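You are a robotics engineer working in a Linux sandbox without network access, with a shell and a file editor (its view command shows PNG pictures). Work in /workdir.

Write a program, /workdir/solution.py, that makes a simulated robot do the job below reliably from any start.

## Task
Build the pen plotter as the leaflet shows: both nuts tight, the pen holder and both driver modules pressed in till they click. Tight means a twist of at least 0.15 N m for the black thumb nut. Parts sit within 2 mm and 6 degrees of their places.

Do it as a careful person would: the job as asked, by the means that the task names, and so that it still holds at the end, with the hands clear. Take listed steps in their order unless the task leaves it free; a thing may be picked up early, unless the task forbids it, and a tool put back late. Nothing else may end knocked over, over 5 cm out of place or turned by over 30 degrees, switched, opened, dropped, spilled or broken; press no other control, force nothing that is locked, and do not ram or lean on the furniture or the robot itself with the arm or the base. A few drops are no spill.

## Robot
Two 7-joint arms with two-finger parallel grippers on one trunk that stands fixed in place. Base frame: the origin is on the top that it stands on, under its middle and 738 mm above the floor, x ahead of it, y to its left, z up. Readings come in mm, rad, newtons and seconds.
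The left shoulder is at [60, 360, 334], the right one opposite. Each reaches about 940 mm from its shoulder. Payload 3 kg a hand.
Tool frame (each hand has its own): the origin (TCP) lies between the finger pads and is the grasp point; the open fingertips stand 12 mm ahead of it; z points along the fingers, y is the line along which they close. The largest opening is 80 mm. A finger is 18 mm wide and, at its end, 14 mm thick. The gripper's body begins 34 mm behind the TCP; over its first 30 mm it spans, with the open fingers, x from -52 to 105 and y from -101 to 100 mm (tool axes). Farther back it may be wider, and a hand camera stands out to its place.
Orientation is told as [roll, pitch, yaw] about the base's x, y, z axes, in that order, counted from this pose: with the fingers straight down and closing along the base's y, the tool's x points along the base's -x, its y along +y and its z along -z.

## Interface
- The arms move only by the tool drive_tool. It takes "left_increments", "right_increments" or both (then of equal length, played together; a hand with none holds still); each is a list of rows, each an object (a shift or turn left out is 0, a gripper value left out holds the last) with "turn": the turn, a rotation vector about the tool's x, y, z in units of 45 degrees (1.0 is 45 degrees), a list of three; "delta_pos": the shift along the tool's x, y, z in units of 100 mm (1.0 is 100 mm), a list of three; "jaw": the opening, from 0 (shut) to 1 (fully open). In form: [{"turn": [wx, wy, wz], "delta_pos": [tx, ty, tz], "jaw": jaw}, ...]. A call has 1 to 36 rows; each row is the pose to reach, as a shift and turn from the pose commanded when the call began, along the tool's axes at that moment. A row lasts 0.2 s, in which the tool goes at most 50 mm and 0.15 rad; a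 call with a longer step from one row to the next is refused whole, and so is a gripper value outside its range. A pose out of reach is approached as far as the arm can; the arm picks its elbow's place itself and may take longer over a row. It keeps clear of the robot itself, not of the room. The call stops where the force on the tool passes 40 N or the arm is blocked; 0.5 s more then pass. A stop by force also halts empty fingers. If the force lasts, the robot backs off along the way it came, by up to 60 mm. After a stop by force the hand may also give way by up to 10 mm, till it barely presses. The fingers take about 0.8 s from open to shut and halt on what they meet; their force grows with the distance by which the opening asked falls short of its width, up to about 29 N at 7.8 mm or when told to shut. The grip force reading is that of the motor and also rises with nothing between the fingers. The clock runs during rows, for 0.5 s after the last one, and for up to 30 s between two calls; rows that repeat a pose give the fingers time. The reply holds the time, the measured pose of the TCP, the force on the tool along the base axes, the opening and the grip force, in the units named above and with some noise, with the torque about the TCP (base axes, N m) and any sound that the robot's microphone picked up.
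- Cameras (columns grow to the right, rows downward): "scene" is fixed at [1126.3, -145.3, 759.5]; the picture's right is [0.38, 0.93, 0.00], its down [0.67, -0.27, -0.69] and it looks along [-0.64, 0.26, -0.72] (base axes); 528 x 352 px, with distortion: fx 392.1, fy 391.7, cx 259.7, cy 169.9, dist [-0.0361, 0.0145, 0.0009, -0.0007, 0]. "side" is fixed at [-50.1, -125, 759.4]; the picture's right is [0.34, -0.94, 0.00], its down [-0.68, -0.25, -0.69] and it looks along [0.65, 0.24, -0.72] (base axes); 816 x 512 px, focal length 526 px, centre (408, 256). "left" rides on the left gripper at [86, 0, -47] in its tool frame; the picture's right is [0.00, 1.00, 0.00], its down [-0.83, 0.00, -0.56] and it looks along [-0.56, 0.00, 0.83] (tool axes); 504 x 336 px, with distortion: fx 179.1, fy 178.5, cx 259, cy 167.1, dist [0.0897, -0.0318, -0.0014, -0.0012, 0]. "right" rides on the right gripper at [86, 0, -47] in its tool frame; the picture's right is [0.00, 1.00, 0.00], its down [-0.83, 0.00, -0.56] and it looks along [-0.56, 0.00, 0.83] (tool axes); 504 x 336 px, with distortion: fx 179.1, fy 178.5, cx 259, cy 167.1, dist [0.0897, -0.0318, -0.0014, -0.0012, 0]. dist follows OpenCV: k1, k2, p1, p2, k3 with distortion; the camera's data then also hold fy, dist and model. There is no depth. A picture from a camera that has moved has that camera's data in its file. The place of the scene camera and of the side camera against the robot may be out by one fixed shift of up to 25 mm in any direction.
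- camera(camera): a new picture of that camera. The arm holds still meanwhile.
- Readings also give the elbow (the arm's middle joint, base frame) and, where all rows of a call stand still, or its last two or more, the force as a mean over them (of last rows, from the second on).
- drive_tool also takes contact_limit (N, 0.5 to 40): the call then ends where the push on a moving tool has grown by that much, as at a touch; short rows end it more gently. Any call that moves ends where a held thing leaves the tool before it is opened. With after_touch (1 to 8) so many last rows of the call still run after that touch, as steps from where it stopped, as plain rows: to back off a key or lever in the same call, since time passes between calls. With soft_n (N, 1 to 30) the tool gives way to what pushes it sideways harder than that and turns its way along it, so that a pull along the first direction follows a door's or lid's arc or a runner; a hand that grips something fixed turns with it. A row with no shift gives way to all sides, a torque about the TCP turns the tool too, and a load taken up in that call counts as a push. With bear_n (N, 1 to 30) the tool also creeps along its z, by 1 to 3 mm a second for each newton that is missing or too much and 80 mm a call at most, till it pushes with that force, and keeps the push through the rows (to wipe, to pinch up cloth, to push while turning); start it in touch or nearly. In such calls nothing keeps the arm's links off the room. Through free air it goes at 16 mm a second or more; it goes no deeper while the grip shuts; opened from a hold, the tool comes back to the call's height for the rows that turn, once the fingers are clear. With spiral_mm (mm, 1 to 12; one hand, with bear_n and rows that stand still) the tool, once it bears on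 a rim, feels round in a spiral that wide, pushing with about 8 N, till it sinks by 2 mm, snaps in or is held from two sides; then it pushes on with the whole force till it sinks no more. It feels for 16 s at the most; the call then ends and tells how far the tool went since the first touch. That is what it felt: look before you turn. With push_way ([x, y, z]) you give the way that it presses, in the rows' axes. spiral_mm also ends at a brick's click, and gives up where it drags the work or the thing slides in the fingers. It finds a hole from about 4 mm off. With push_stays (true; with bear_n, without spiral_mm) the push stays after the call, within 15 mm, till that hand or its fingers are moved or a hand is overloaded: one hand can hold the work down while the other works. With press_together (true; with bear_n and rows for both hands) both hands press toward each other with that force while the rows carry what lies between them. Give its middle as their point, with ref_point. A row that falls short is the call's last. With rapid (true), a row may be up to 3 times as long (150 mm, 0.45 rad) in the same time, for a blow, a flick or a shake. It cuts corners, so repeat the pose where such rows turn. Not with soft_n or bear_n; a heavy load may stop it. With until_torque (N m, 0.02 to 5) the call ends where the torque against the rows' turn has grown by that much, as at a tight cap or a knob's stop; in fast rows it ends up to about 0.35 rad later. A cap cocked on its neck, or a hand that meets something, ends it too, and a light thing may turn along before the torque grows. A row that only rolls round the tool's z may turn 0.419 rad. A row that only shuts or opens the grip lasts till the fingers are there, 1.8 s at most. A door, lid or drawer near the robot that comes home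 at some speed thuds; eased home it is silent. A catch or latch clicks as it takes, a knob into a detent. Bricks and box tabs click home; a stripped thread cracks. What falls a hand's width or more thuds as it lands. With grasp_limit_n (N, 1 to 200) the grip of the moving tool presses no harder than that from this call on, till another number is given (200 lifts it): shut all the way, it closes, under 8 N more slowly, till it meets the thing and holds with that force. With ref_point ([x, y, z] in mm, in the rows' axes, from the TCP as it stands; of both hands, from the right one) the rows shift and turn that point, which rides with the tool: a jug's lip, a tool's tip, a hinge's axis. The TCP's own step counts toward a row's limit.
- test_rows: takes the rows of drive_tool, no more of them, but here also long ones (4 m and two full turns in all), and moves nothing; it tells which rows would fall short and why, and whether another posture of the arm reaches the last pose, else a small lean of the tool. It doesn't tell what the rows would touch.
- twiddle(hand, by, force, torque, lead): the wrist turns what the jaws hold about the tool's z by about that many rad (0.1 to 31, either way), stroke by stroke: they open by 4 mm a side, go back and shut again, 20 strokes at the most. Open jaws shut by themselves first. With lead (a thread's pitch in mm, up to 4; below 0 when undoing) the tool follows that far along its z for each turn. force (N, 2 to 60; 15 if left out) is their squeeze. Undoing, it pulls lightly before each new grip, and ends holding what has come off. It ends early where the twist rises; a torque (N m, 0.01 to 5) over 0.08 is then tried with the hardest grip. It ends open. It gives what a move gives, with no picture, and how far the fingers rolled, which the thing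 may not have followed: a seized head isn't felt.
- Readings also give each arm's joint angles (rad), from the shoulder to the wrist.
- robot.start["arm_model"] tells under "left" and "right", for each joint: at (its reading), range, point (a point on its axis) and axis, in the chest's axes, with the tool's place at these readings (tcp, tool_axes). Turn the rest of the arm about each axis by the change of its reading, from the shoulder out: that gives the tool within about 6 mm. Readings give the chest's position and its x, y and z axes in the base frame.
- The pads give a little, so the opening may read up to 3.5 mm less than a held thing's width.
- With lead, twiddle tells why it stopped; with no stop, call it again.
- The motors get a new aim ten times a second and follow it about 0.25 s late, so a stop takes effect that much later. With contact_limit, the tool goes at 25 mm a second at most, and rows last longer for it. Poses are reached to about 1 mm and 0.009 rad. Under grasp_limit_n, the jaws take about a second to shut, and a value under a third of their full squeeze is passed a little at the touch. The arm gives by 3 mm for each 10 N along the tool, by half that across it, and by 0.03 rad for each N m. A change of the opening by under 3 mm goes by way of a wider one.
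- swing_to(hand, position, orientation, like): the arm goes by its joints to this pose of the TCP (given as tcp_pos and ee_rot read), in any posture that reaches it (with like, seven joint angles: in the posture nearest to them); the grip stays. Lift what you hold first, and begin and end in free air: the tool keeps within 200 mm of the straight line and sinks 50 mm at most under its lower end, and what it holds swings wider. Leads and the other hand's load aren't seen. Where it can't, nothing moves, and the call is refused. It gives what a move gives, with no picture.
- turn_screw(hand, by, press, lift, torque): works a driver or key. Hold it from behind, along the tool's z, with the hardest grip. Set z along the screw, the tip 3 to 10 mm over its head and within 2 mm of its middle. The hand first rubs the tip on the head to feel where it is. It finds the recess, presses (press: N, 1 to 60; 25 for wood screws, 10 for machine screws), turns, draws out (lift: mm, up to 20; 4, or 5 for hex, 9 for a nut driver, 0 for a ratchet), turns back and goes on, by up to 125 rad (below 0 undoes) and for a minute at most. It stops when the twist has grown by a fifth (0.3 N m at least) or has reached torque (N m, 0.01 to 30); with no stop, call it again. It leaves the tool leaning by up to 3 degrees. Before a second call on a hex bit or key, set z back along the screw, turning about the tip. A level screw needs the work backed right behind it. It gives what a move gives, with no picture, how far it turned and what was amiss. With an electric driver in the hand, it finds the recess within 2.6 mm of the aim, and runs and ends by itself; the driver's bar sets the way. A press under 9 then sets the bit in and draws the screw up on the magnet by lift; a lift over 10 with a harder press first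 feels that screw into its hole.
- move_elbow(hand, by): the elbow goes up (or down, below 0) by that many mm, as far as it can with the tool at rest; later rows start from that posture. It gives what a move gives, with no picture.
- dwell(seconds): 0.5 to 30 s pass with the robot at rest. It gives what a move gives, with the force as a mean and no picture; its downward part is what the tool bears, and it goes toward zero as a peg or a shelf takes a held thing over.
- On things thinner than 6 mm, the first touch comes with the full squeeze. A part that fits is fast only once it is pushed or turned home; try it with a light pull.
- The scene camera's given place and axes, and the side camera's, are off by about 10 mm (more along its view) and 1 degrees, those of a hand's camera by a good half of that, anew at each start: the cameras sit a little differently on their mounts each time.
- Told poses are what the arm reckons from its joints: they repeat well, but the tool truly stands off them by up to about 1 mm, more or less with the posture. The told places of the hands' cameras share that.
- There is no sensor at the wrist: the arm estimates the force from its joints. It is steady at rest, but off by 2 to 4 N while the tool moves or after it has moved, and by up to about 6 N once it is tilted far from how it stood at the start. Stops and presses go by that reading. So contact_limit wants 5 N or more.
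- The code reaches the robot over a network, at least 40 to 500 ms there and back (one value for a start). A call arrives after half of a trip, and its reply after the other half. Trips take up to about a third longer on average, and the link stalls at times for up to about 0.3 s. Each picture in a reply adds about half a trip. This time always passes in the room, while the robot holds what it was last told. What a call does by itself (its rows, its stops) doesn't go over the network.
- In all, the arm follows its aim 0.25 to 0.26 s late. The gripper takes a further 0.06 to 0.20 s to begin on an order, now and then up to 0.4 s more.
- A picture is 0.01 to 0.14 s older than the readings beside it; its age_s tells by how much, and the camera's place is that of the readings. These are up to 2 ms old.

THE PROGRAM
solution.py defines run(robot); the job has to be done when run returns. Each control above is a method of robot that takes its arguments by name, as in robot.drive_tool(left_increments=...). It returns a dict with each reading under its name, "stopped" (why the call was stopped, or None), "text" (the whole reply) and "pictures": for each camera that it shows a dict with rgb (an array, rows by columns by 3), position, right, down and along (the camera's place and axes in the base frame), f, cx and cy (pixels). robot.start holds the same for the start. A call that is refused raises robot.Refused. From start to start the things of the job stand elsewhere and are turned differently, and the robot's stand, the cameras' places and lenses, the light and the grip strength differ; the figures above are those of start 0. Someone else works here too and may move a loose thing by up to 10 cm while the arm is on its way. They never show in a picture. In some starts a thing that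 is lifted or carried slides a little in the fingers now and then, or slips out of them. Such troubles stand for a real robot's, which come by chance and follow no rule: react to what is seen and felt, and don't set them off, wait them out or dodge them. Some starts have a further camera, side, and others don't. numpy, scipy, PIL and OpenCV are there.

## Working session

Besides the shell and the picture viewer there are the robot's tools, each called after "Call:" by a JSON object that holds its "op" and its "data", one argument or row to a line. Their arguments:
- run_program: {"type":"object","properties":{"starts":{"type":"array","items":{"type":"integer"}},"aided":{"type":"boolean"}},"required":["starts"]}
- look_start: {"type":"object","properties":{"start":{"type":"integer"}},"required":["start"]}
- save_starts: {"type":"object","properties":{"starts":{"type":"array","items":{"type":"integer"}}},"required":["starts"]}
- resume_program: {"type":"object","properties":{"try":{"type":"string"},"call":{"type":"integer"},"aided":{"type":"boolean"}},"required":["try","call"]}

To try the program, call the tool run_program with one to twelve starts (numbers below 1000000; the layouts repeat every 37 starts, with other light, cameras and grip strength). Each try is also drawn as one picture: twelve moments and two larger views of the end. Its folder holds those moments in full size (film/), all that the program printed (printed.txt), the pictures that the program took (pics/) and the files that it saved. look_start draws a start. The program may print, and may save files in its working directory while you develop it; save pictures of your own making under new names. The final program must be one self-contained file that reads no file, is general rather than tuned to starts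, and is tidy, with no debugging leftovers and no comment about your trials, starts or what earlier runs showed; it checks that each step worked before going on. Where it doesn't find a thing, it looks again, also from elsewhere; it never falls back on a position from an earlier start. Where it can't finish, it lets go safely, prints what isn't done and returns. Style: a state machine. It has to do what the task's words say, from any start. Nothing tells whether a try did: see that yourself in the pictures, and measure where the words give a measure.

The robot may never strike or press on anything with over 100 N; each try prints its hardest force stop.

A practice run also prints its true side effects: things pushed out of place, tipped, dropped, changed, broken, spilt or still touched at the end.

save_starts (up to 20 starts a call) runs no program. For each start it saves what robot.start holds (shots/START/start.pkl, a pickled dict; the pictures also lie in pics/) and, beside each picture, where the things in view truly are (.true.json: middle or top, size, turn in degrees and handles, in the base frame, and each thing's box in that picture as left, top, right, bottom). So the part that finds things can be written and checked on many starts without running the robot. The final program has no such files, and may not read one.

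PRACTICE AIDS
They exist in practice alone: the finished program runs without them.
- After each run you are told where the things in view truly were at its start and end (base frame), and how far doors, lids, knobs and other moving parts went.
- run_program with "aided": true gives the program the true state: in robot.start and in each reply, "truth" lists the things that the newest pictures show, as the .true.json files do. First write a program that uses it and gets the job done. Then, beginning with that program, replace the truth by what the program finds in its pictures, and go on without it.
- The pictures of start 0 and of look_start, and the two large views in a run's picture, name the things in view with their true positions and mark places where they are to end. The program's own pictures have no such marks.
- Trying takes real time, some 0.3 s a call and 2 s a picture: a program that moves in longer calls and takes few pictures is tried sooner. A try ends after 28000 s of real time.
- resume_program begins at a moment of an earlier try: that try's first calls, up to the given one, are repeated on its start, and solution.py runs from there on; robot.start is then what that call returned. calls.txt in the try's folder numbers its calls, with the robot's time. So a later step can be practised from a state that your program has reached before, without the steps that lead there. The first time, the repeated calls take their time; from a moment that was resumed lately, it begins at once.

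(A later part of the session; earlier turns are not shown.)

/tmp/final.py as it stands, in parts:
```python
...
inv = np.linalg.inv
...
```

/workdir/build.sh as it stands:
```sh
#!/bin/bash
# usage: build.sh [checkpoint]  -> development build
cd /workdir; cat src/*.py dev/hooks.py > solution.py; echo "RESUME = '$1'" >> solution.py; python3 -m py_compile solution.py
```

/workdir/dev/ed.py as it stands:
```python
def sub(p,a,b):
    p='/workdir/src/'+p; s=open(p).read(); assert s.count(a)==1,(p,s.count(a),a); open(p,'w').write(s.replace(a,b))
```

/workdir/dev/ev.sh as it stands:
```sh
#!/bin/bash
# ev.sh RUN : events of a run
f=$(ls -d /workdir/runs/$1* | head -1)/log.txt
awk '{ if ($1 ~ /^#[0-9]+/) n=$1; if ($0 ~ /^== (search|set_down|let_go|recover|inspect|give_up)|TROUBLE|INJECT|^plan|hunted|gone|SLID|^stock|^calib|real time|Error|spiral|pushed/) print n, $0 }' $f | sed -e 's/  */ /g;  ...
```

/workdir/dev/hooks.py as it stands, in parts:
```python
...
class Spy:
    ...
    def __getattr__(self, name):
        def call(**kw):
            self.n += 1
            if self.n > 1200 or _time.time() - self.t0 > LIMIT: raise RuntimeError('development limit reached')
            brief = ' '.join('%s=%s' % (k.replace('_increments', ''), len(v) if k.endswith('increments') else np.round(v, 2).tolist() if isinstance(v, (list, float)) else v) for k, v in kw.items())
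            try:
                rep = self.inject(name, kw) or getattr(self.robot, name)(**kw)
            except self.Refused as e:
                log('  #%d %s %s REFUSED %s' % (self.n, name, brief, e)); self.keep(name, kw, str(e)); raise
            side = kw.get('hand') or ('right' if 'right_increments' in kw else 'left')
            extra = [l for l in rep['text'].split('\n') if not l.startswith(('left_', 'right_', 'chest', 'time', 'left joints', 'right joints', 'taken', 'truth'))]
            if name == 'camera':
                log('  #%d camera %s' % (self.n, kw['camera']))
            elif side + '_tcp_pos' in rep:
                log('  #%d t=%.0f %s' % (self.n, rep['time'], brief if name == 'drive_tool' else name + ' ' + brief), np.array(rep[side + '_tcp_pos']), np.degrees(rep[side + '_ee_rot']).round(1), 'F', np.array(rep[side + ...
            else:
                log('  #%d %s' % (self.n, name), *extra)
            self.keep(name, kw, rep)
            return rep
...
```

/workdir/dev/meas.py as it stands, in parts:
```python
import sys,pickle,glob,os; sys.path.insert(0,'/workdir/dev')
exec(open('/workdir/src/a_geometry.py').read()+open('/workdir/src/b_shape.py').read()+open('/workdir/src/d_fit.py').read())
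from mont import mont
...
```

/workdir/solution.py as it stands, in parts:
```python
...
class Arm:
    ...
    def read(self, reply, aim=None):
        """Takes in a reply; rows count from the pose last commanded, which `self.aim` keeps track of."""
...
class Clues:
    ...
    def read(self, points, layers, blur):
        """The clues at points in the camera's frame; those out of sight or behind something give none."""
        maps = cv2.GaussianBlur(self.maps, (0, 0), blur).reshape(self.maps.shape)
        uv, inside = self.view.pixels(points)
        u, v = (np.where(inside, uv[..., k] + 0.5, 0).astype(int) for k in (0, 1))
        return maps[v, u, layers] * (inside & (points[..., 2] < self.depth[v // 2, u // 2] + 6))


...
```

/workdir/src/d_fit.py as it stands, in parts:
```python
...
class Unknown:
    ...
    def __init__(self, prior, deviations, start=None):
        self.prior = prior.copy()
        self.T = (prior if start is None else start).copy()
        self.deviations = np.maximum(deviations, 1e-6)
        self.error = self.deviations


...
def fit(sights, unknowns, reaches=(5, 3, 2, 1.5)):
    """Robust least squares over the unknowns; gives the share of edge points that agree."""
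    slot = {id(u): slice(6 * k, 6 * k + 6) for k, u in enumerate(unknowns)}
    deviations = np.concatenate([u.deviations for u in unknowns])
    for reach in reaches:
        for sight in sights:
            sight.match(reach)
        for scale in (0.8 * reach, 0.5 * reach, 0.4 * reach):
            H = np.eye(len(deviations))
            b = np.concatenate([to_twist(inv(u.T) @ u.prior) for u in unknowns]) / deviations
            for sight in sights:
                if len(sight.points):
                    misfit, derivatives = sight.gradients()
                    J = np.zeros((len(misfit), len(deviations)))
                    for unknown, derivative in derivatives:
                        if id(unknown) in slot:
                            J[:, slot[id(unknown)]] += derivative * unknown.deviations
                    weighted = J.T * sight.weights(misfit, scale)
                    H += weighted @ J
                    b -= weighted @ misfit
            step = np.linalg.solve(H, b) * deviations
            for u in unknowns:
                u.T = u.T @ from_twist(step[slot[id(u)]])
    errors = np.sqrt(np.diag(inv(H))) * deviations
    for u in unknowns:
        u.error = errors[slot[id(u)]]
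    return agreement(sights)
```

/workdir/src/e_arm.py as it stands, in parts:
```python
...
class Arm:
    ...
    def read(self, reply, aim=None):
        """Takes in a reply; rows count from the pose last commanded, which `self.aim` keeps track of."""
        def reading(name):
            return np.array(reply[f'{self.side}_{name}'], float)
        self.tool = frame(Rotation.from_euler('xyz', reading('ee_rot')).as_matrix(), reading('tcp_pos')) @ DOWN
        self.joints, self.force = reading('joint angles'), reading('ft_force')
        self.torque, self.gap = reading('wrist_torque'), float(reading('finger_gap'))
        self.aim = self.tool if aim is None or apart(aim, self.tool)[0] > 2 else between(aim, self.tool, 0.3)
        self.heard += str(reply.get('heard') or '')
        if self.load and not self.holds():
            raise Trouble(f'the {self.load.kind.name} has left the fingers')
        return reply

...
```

```bash
cd /workdir/dev; python3 - <<'E'
from ed import sub
sub('d_fit.py',"        self.error = self.deviations\n","")
sub('d_fit.py',"""    errors = np.sqrt(np.diag(inv(H))) * deviations
    for u in unknowns:
        u.error = errors[slot[id(u)]]
""","")
sub('e_arm.py',"""        self.joints, self.force = reading('joint angles'), reading('ft_force')
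        self.torque, self.gap = reading('wrist_torque'), float(reading('finger_gap'))
""","""        self.joints, self.gap = reading('joint angles'), float(reading('finger_gap'))
""")
E
grep -h "twiddle\|seated.*nut" ../runs/020*/log.txt ../runs/019*/log.txt | sed 's/  */ /g; s/hand=left by=13 lead=1.0 torque=0.25//' | cut -c1-250 | head -36
```

```text
 #233 t=491 twiddle  [430.1 140.6 110.8] [ -0.7 2.8 154.8] F [-0.6 -0.7 0.7] gap 36.1 fingers rolled: 13.003 strokes: 5
 twiddle 3.8 [-0.29 -0.33] 0.77 1.00 [0.44 3.48 0. ]
 #236 t=553 twiddle  [430.4 140.8 111.2] [ 0.4 0.3 -50. ] F [-1.8 -0.9 1.1] gap 36.1 fingers rolled: 13.003 strokes: 6
 twiddle 4.2 [-0.28 -0.64] 0.73 1.00 [0.25 1.42 0. ]
 #239 t=605 twiddle  [429.3 141.2 111. ] [ -0.5 -0.3 171.7] F [-1.8 -0.9 1.3] gap 37.0 fingers rolled: 11.746 strokes: 6 stopped: the twist at the wrist rose to the torque asked for
 twiddle 4.0 [-0.6 -0.46] 0.80 1.00 [0.75 0.08 0. ]
 seated left nut 0.93 1.00 [ 0.4 -0.27 0. ]
 #275 t=706 twiddle  [603. 168.9 111. ] [ -0.2 1.9 139.9] F [-2.3 -0.1 -0.5] gap 37.0 fingers rolled: 13.003 strokes: 5
 twiddle 4.0 [-0.22 -0.36] 0.75 1.00 [0.52 3.95 0. ]
 #278 t=769 twiddle  [603.2 169.1 112.4] [ 0.6 -0.3 -65. ] F [-2. -1.9 1.9] gap 36.1 fingers rolled: 13.003 strokes: 6
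 twiddle 5.4 [-0.23 -0.61] 0.79 1.00 [0.36 1.73 0. ]
 #281 t=824 twiddle  [602.6 169.2 113.2] [ 0.5 -0.1 -90.3] F [-1.4 -0.7 2. ] gap 37.0 fingers rolled: 13.003 strokes: 6
 twiddle 6.2 [-0.55 -0.62] 0.84 1.00 [ 0.32 -0.08 0. ]
 #284 t=888 twiddle  [602.5 169.7 114.2] [ 0. 0.3 -39.9] F [-0.3 -0.7 2.4] gap 36.9 fingers rolled: 9.582 strokes: 7
 twiddle 7.2 [-0.86 -0.08] 0.87 1.00 [ 0.3 -0.05 0. ]
 #287 t=950 twiddle  [603. 169.9 115.1] [ -0.3 0.3 -64.6] F [-2.4 -0.6 0.7] gap 36.0 fingers rolled: 13.003 strokes: 7
 twiddle 8.1 [-0.52 0.09] 0.90 1.00 [ 0.31 -0.08 0. ]
 #290 t=994 twiddle  [602.5 169.2 112.7] [ -0.1 0.4 -113.7] F [-0.4 -1.6 0.4] gap 36.4 fingers rolled: 5.009 strokes: 5 stopped: the twist at the wrist rose to the torque asked for
 twiddle 5.7 [-0.2 -0.46] 0.83 1.00 [ 0.13 -0.06 0. ]
 seated right nut 0.90 1.00 [0.1 0.36 0. ]
 #209 t=455 twiddle  [455. 239.2 109.5] [ 0.2 -0.3 -40.8] F [-1.8 -0.2 0.2] gap 36.3 fingers rolled: 13.003 strokes: 6
 twiddle 2.5 [ 0.16 -0.33] 0.79 1.00 [0.3 3.56 0. ]
 #212 t=509 twiddle  [454.5 239.6 110.7] [ -0.6 0.1 -66.5] F [-1.8 -0.3 -0.2] gap 36.3 fingers rolled: 13.003 strokes: 6
 twiddle 3.7 [-0.22 0.35] 0.68 1.00 [0.08 1.42 0. ]
 #215 t=565 twiddle  [454. 238.9 110.5] [ 0. 0.2 -92.6] F [-2.6 -0.1 -1. ] gap 36.4 fingers rolled: 13.003 strokes: 6
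 twiddle 3.5 [-0.85 -0.31] 0.37 1.00 [0.22 4.32 0. ]
 #218 t=626 twiddle  [453.8 239.5 113.4] [ 0.2 0. -117.2] F [-2. -0.3 1.9] gap 37.0 fingers rolled: 13.003 strokes: 6
 twiddle 6.4 [-0.65 0.27] 0.30 1.00 [0.22 3.07 0. ]
 #221 t=672 twiddle  [453.9 240.1 113.4] [ 0.4 -0.4 -132.7] F [-2. 0.4 0.9] gap 36.5 fingers rolled: 6.475 strokes: 5 stopped: the twist at the wrist rose to the torque asked for
 twiddle 6.4 [-0.31 1.09] 0.40 1.00 [0.37 1.38 0. ]
 seated left nut 0.84 1.00 [ 0.65 -0.45 0. ]
 #259 t=774 twiddle  [629.1 251.7 111.8] [ -0.4 0.2 139.3] F [-1.2 0.7 1.5] gap 36.4 fingers rolled: 13.003 strokes: 5
 twiddle 4.8 [0.44 0.69] 0.71 1.00 [0.13 4.26 0. ]
 #262 t=838 twiddle  [628.8 252. 110. ] [ -0.9 -0.4 -66.2] F [-2.9 -0.1 0.6] gap 36.3 fingers rolled: 13.003 strokes: 6
 twiddle 3.0 [-0.31 0.45] 0.74 1.00 [0.05 1.78 0. ]
 #265 t=892 twiddle  [628.7 251.4 112.4] [ 0.3 0. -91.2] F [-1. -0.2 0.6] gap 36.4 fingers rolled: 13.003 strokes: 6
```

```bash
cd /workdir; ./build.sh; cat >> solution.py <<'E'
LIMIT = 4600
SEARCHES = 20
E
sed -i 's/self.n > 1200/self.n > 1500/' solution.py dev/hooks.py; python3 -c "import ast;ast.parse(open('solution.py').read())"
```

```text
(no output)
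```

Call:
{"op": "run_program", "data": {
  "starts": [9,10,42,45],
  "aided": true
}}

```text
start 9: the program ran to its end; ended at 1079 s after 372 calls; force stops 0; side effects: none; picture: runs/026_start9/film.png
truly, at the start (base frame, mm): plotter base middle [531.0, 149.0, 51.0], turned 1.0 degrees; bed sled middle [369.0, 187.0, 16.0], turned 0.0 degrees; paper bed middle [362.0, 25.0, 7.0], turned 3.0 degrees; plotter gantry middle [519.0, -53.0, 12.0], turned 0.0 degrees; sled motor middle [277.0, 28.0, 11.0], turned -2.0 degrees; spacer tube middle [277.0, 115.0, 34.0], turned -8.0 degrees; sled motor middle [194.0, 71.0, 11.0], turned -1.0 degrees; spacer tube middle [263.0, 158.0, 34.0], turned 37.0 degrees; controller board middle [694.0, -47.0, 10.0], turned 19.0 degrees; plotter pen middle [766.0, 209.0, 56.0], turned 3.0 degrees; black thumb nut middle [711.0, 61.0, 10.0], turned 32.0 degrees; black thumb nut middle [808.0, -49.0, 10.0], turned -9.0 degrees; driver module middle [719.0, 114.0, 22.0], turned 3.0 degrees; driver module middle [767.0, 117.0, 22.0], turned 3.0 degrees; pen holder middle [714.0, 208.0, 20.0], turned 3.0 degrees; pen plotter leaflet middle [479.0, 400.0, 135.0], turned 7.0 degrees
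truly, at the end (base frame, mm): plotter base middle [531.0, 150.0, 51.0], turned 1.0 degrees; bed sled middle [531.0, 150.0, 32.0], turned 1.0 degrees; paper bed middle [525.0, 132.0, 45.0], turned 1.0 degrees; plotter gantry middle [530.0, 180.0, 92.0], turned 1.0 degrees; sled motor middle [545.0, 173.0, 35.0], turned 1.0 degrees; spacer tube middle [443.0, 178.0, 50.0], turned 2.0 degrees; sled motor middle [551.0, 185.0, 101.0], turned -89.0 degrees; spacer tube middle [618.0, 182.0, 50.0], turned 44.0 degrees; controller board middle [598.0, 99.0, 26.0], turned 1.0 degrees; plotter pen middle [526.0, 132.0, 100.0], turned 3.0 degrees; black thumb nut middle [442.0, 178.0, 99.0], turned 54.0 degrees; black thumb nut middle [618.0, 181.0, 99.0], turned 154.0 degrees; driver module middle [584.0, 105.0, 38.0], turned 1.0 degrees; driver module middle [612.0, 106.0, 38.0], turned -179.0 degrees; pen holder middle [525.0, 149.0, 103.0], turned 1.0 degrees; pen plotter leaflet middle [479.0, 400.0, 135.0], turned 7.0 degrees
carry: the motor has left the fingers
the plotter is built

start 10: the program ran to its end; ended at 1211 s after 380 calls; force stops 0; side effects: none; picture: runs/026_start10/film.png
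truly, at the start (base frame, mm): plotter base middle [534.0, 183.0, 51.0], turned -7.0 degrees; bed sled middle [331.0, 226.0, 16.0], turned 1.0 degrees; paper bed middle [340.0, 6.0, 7.0], turned 1.0 degrees; plotter gantry middle [508.0, 28.0, 12.0], turned 7.0 degrees; sled motor middle [359.0, 95.0, 11.0], turned -11.0 degrees; spacer tube middle [266.0, 172.0, 34.0], turned -3.0 degrees; sled motor middle [208.0, 57.0, 11.0], turned -25.0 degrees; spacer tube middle [272.0, 235.0, 34.0], turned 32.0 degrees; controller board middle [699.0, -18.0, 10.0], turned 18.0 degrees; plotter pen middle [796.0, 192.0, 56.0], turned -10.0 degrees; black thumb nut middle [858.0, 98.0, 10.0], turned -31.0 degrees; black thumb nut middle [795.0, 22.0, 10.0], turned -2.0 degrees; driver module middle [728.0, 111.0, 22.0], turned -10.0 degrees; driver module middle [775.0, 102.0, 22.0], turned -10.0 degrees; pen holder middle [745.0, 203.0, 20.0], turned -10.0 degrees; pen plotter leaflet middle [629.0, 403.0, 135.0], turned -2.0 degrees
truly, at the end (base frame, mm): plotter base middle [533.0, 183.0, 51.0], turned -7.0 degrees; bed sled middle [533.0, 183.0, 32.0], turned -7.0 degrees; paper bed middle [524.0, 166.0, 45.0], turned -7.0 degrees; plotter gantry middle [537.0, 212.0, 92.0], turned -7.0 degrees; sled motor middle [549.0, 204.0, 35.0], turned -7.0 degrees; spacer tube middle [450.0, 223.0, 50.0], turned 12.0 degrees; sled motor middle [559.0, 214.0, 101.0], turned -97.0 degrees; spacer tube middle [625.0, 202.0, 50.0], turned 47.0 degrees; controller board middle [592.0, 123.0, 26.0], turned -7.0 degrees; plotter pen middle [526.0, 165.0, 99.0], turned -18.0 degrees; black thumb nut middle [624.0, 201.0, 99.0], turned 64.0 degrees; black thumb nut middle [449.0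, 223.0, 99.0], turned -32.0 degrees; driver module middle [579.0, 130.0, 38.0], turned -7.0 degrees; driver module middle [607.0, 127.0, 38.0], turned -7.0 degrees; pen holder middle [528.0, 183.0, 103.0], turned -7.0 degrees; plotter parts rack middle [762.0, 167.0, 22.0], turned -10.0 degrees
approach: the left hand finds no clear way
approach: the left hand finds no clear way
carry: the nut has left the fingers
the plotter is built

start 42: the program ran to its end; ended at 2233 s after 650 calls; force stops 13, the hardest at 87 N; side effects: plot nut is still touched; picture: runs/026_start42/film.png
truly, at the start (base frame, mm): plotter base middle [544.0, 216.0, 51.0], turned 4.0 degrees; bed sled middle [377.0, 258.0, 16.0], turned 11.0 degrees; paper bed middle [344.0, 54.0, 7.0], turned -1.0 degrees; plotter gantry middle [503.0, 42.0, 12.0], turned 8.0 degrees; sled motor middle [308.0, 194.0, 11.0], turned 1.0 degrees; spacer tube middle [371.0, 153.0, 34.0], turned -21.0 degrees; sled motor middle [207.0, 100.0, 11.0], turned 24.0 degrees; spacer tube middle [207.0, 213.0, 34.0], turned 21.0 degrees; controller board middle [704.0, 42.0, 10.0], turned 10.0 degrees; plotter pen middle [762.0, 258.0, 56.0], turned 1.0 degrees; black thumb nut middle [840.0, 193.0, 10.0], turned -23.0 degrees; black thumb nut middle [802.0, -15.0, 10.0], turned -23.0 degrees; driver module middle [711.0, 165.0, 22.0], turned 1.0 degrees; driver module middle [759.0, 166.0, 22.0], turned 1.0 degrees; pen holder middle [710.0, 259.0, 20.0], turned 1.0 degrees; pen plotter leaflet middle [426.0, 476.0, 135.0], turned 8.0 degrees
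truly, at the end (base frame, mm): plotter base middle [582.0, 90.0, 67.0], turned -80.0 degrees; bed sled middle [581.0, 93.0, 48.0], turned -80.0 degrees; paper bed middle [563.0, 94.0, 61.0], turned -80.0 degrees; plotter gantry middle [613.0, 89.0, 107.0], turned -81.0 degrees; sled motor middle [606.0, 82.0, 49.0], turned -80.0 degrees; spacer tube middle [597.0, 181.0, 80.0], turned -91.0 degrees; sled motor middle [207.0, 100.0, 11.0], turned 24.0 degrees; spacer tube middle [626.0, 9.0, 52.0], turned -48.0 degrees; controller board middle [541.0, 21.0, 32.0], turned -80.0 degrees; plotter pen middle [762.0, 258.0, 56.0], turned 1.0 degrees; black thumb nut middle [599.0, 174.0, 129.0], turned -150.0 degrees; black thumb nut middle [627.0, 2.0, 101.0], turned 7.0 degrees; driver module middle [545.0, 34.0, 46.0], turned -80.0 degrees; driver module middle [550.0, 7.0, 41.0], turned 100.0 degrees; pen holder middle [710.0, 259.0, 20.0], turned 1.0 degrees; plotter parts rack middle [734.0, 227.0, 22.0], turned 1.0 degrees
red one
carry: the left hand did not arrive: stopped in row 7 (left hand): the force on the tool passed its limit at 40 N (the readings are from after the stop); the commanded pose is now the measured one
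carry: the left hand did not arrive: stopped in row 7 (left hand): the force on the tool passed its limit at 44 N (the readings are from after the stop); the commanded pose is now the measured one
carry: the left hand did not arrive: stopped in row 7 (left hand): the force on the tool passed its limit at 45 N (the readings are from after the stop); the commanded pose is now the measured one
screw: the right nut is not on its stud
carry: the left hand did not arrive: stopped in row 18 (left hand): the force on the tool passed its limit at 40 N (the readings are from after the stop); the commanded pose is now the measured one
carry: the left hand did not arrive: stopped in row 6 (left hand): the force on the tool passed its limit at 40 N (the readings are from after the stop); the commanded pose is now the measured one
carry: the left hand did not arrive: stopped in row 6 (left hand): the force on the tool passed its limit at 40 N (the readings are from after the stop); the commanded pose is now the measured one
carry: the left hand did not arrive: stopped in row 6 (left hand): the force on the tool passed its limit at 40 N (the readings are from after the stop); the commanded pose is now the measured one
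screw: the right nut is not on its stud
carry: the nut has left the fingers
search: the left hand did not arrive: stopped in row 2 (left hand): the force on the tool passed its limit at 53 N (the readings are from after the stop); the commanded pose is now the measured one
carry: the left hand did not arrive: stopped in row 12 (left hand): the force on the tool passed its limit at 40 N (the readings are from after the stop); the commanded pose is now the measured one
carry: the left hand did not arrive: stopped in row 6 (left hand): the force on the tool passed its limit at 40 N (the readings are from after the stop); the commanded pose is now the measured one
carry: the left hand did not arrive: stopped in row 7 (left hand): the force on the tool passed its limit at 40 N (the readings are from after the stop); the commanded pose is now the measured one
carry: the left hand did not arrive: stopped in row 7 (left hand): the force on the tool passed its limit at 87 N (the readings are from after the stop); the commanded pose is now the measured one
dev stop

start 45: the program ran to its end; ended at 3595 s after 931 calls; force stops 5, the hardest at 55 N; side effects: none; picture: runs/026_start45/film.png
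truly, at the start (base frame, mm): plotter base middle [551.0, 176.0, 51.0], turned 4.0 degrees; bed sled middle [383.0, 180.0, 16.0], turned -5.0 degrees; paper bed middle [365.0, 14.0, 7.0], turned 9.0 degrees; plotter gantry middle [517.0, -16.0, 12.0], turned 11.0 degrees; sled motor middle [286.0, 53.0, 11.0], turned -22.0 degrees; spacer tube middle [295.0, 270.0, 34.0], turned 29.0 degrees; sled motor middle [216.0, 92.0, 11.0], turned -31.0 degrees; spacer tube middle [289.0, 171.0, 34.0], turned -33.0 degrees; controller board middle [671.0, 17.0, 10.0], turned 17.0 degrees; plotter pen middle [766.0, 177.0, 56.0], turned 1.0 degrees; black thumb nut middle [758.0, 1.0, 10.0], turned 28.0 degrees; black thumb nut middle [824.0, 57.0, 10.0], turned -11.0 degrees; driver module middle [715.0, 84.0, 22.0], turned 1.0 degrees; driver module middle [763.0, 85.0, 22.0], turned 1.0 degrees; pen holder middle [714.0, 178.0, 20.0], turned 1.0 degrees; pen plotter leaflet middle [551.0, 416.0, 135.0], turned -6.0 degrees
truly, at the end (base frame, mm): plotter base middle [329.0, 133.0, 51.0], turned -44.0 degrees; bed sled middle [330.0, 133.0, 32.0], turned -44.0 degrees; paper bed middle [579.0, -2.0, 7.0], turned 1.0 degrees; plotter gantry middle [350.0, 155.0, 92.0], turned -44.0 degrees; sled motor middle [355.0, 140.0, 35.0], turned -44.0 degrees; spacer tube middle [413.0, 93.0, 50.0], turned -19.0 degrees; sled motor middle [204.0, 81.0, 11.0], turned 16.0 degrees; spacer tube middle [287.0, 216.0, 50.0], turned -65.0 degrees; controller board middle [341.0, 50.0, 26.0], turned -44.0 degrees; plotter pen middle [766.0, 177.0, 56.0], turned 1.0 degrees; black thumb nut middle [287.0, 216.0, 99.0], turned -47.0 degrees; black thumb nut middle [413.0, 94.0,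 99.0], turned 40.0 degrees; driver module middle [335.0, 64.0, 38.0], turned -44.0 degrees; driver module middle [355.0, 45.0, 38.0], turned 136.0 degrees; pen holder middle [714.0, 178.0, 20.0], turned 1.0 degrees; pen plotter leaflet middle [551.0, 416.0, 135.0], turned -6.0 degrees
screw: the right nut does not get tight
screw: the right nut is not on its stud
lift: the gantry does not come free
lift: the gantry does not come free
lift: the gantry does not come free
lift: the gantry does not come free
lift: the gantry does not come free
approach: the right hand finds no clear way
carry: the left hand did not arrive: stopped in row 17 (left hand): the force on the tool passed its limit at 40 N (the readings are from after the stop); the commanded pose is now the measured one
carry: the left hand did not arrive: stopped in row 6 (left hand): the force on the tool passed its limit at 48 N (the readings are from after the stop); the commanded pose is now the measured one
carry: the left hand did not arrive: stopped in row 8 (left hand): the force on the tool passed its limit at 50 N (the readings are from after the stop); the commanded pose is now the measured one
carry: the left hand did not arrive: stopped in row 6 (left hand): the force on the tool passed its limit at 55 N (the readings are from after the stop); the commanded pose is now the measured one
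dev stop
```

```bash
cd /workdir; dev/ev.sh 026_start42 | cut -c1-220 | head -150
```

```text
#18 stock 0.918135838150289 [-3.95 -0.56 16.52 0.01 0 -0] []
#18 plan 26 sled sled w40 from [377 239 31] h11 p13 to [542 198 47] h4 p13
#36 plan 25 motor sled motor w18 from [312 219 29] h-179 p-19 to [559 265 53] h-176 p-19
#53 pushed -0.2 [0.49 0.24]
#57 plan 8 bed paper bed w58 from [343 51 17] h-91 p13 to [540 194 55] h-86 p13
#75 plan 10 controller controller w42 from [697 41 17] h9 p-7 to [607 168 33] h4 p-7
#79 == search None
#86 plan 10 controller controller w42 from [674 -12 17] h13 p-7 to [606 168 33] h4 p-7
#106 plan 6 module right module w14 from [759 167 38] h91 p7 to [627 175 54] h-86 p7
#123 pushed 2.8 [-0.03 -0.03]
#128 plan 1 module left module w13 from [711 165 36] h2 p-0 to [600 174 52] h4 p-0
#148 plan 5 spacer left spacer w20 from [371 153 61] h-30 p7 to [455 240 77] h-15 p7
#168 plan 18 spacer right spacer w20 from [211 210 63] h-30 p42 to [636 251 79] h-15 p42
#187 plan 3 gantry gantry w36 from [505 42 16] h8 p-0 to [545 246 96] h4 p0
#197 TROUBLE the gantry has left the fingers
#197 == recover gantry
#199 == search None
#211 hunted gantry 0.93 [513.12 102.04 11.81] lean 0 yaw 8
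#211 plan 6 gantry landing w36 from [424 89 16] h8 p-0 to [430 40 16] h-0 p-0
#227 == search None
#239 hunted gantry 0.90 [519.85 38.76 12.04] lean 0 yaw -0
#239 plan 2 gantry gantry w36 from [522 39 16] h-0 p-0 to [545 247 96] h3 p0
#260 plan 2 nut left nut w24 from [841 193 17] h-15 p0 to [455 240 107] h-15 p0
#276 pushed 5.6 [-0.52 0.08]
#287 TROUBLE the left nut is not on its stud
#287 == recover left nut
#289 == search None
#302 hunted nut 0.92 [453.58 238.83 99.06] lean 0 yaw -176
#302 plan 28 nut left nut w24 from [454 239 107] h-15 p-0 to [454 239 107] h-15 p0
#316 plan 8 nut stopover w24 from [801 -15 19] h-180 p13 to [662 40 19] h-15 p13
#334 plan 0 nut right nut w24 from [660 40 17] h-15 p0 to [629 252 107] h-15 p0
#350 pushed 5.9 [0.42 0.03]
#358 TROUBLE the right nut is not on its stud
#358 == recover right nut
#360 == search None
#373 hunted nut 0.90 [627.4 251.64 99.46] lean 0 yaw 4
#373 plan 25 nut right nut w24 from [627 252 107] h-15 p-0 to [628 251 107] h-15 p0
#384 TROUBLE the right nut is not on its stud
#384 == recover right nut
#386 == search None
#399 hunted nut 0.91 [625.14 252.64 99.45] lean 0 yaw 4
#399 plan 50 nut right nut w24 from [625 253 107] h-15 p-0 to [625 252 107] h-15 p0
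#410 TROUBLE the right nut is not on its stud
#410 == recover right nut
#412 == search None
#424 hunted nut 0.72 [606.2 246.33 99.1] lean 0 yaw 4
#424 plan 81 nut right nut w24 from [606 246 107] h-15 p-0 to [625 252 107] h-15 p0
#435 == set_down right nut
#437 TROUBLE the left hand did not arrive: stopped in row 14 (left hand): the force on the tool passed its limit at 40 N (the readings are from after the stop); the comma
#437 == recover landing
#439 TROUBLE the left hand did not arrive: stopped in row 7 (left hand): the force on the tool passed its limit at 40 N (the readings are from after the stop); the comman
#439 == recover landing
#439 == set_down landing
#441 TROUBLE the left hand did not arrive: stopped in row 7 (left hand): the force on the tool passed its limit at 44 N (the readings are from after the stop); the comman
#441 == recover landing
#441 == set_down landing
#443 TROUBLE the left hand did not arrive: stopped in row 7 (left hand): the force on the tool passed its limit at 45 N (the readings are from after the stop); the comman
#443 == recover landing
#443 == let_go landing
#446 == search None
#452 == search None
#466 hunted nut 0.89 [665.02 72.81 99.16] lean 0 yaw 61
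#466 plan 100 nut right nut w24 from [665 73 107] h-15 p0 to [665 73 107] h-15 p-0
#482 TROUBLE the right nut is not on its stud
#482 == recover right nut
#484 == search None
#496 hunted nut 0.84 [547.52 150.16 98.68] lean 0 yaw 0
#496 plan 125 nut right nut w24 from [548 150 106] h-30 p0 to [665 73 107] h-15 p-0
#508 == set_down right nut
#510 TROUBLE the left hand did not arrive: stopped in row 18 (left hand): the force on the tool passed its limit at 40 N (the readings are from after the stop); the comma
#510 == recover landing
#512 TROUBLE the left hand did not arrive: stopped in row 6 (left hand): the force on the tool passed its limit at 40 N (the readings are from after the stop); the comman
#512 == recover landing
#512 == set_down landing
#514 TROUBLE the left hand did not arrive: stopped in row 6 (left hand): the force on the tool passed its limit at 40 N (the readings are from after the stop); the comman
#514 == recover landing
#514 == set_down landing
#516 TROUBLE the left hand did not arrive: stopped in row 6 (left hand): the force on the tool passed its limit at 40 N (the readings are from after the stop); the comman
#516 == recover landing
#516 == let_go landing
#519 == search None
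#525 == search None
#549 hunted nut 0.77 [539.53 62.19 99.47] lean 0 yaw 36
#549 plan 150 nut right nut w24 from [540 62 107] h-15 p-0 to [540 62 107] h-15 p-0
#562 TROUBLE the right nut is not on its stud
#562 == recover right nut
#564 == search None
#578 hunted nut 0.74 [395.8 130.52 99.23] lean 0 yaw 118
#578 plan 178 nut right nut w24 from [396 131 107] h-75 p-0 to [540 62 107] h-15 p-0
#588 TROUBLE the nut has left the fingers
#588 == recover right nut
#590 == search None
#606 TROUBLE the left hand did not arrive: stopped in row 2 (left hand): the force on the tool passed its limit at 53 N (the readings are from after the stop); the comman
#606 == recover None
#606 == search None
#629 hunted nut 0.80 [483.63 109.83 98.99] lean 0 yaw -136
#629 plan 182 nut right nut w24 from [484 110 107] h-15 p-0 to [540 62 107] h-15 p-0
#642 SLID
#642 == set_down right nut
#644 TROUBLE the left hand did not arrive: stopped in row 12 (left hand): the force on the tool passed its limit at 40 N (the readings are from after the stop); the comma
#644 == recover landing
#646 TROUBLE the left hand did not arrive: stopped in row 6 (left hand): the force on the tool passed its limit at 40 N (the readings are from after the stop); the comman
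#646 == recover landing
#646 == set_down landing
#648 TROUBLE the left hand did not arrive: stopped in row 7 (left hand): the force on the tool passed its limit at 40 N (the readings are from after the stop); the comman
#648 == recover landing
#648 == set_down landing
#650 TROUBLE the left hand did not arrive: stopped in row 7 (left hand): the force on the tool passed its limit at 87 N (the readings are from after the stop); the comman
#650 == recover landing
#650 if _COUNT['search'] > SEARCHES or job.troubles > SEARCHES or (UNTIL and UNTIL(job, state)): raise RuntimeError('development stop')
#650 RuntimeError: development stop
#650 real time 2719 cpu 495
```

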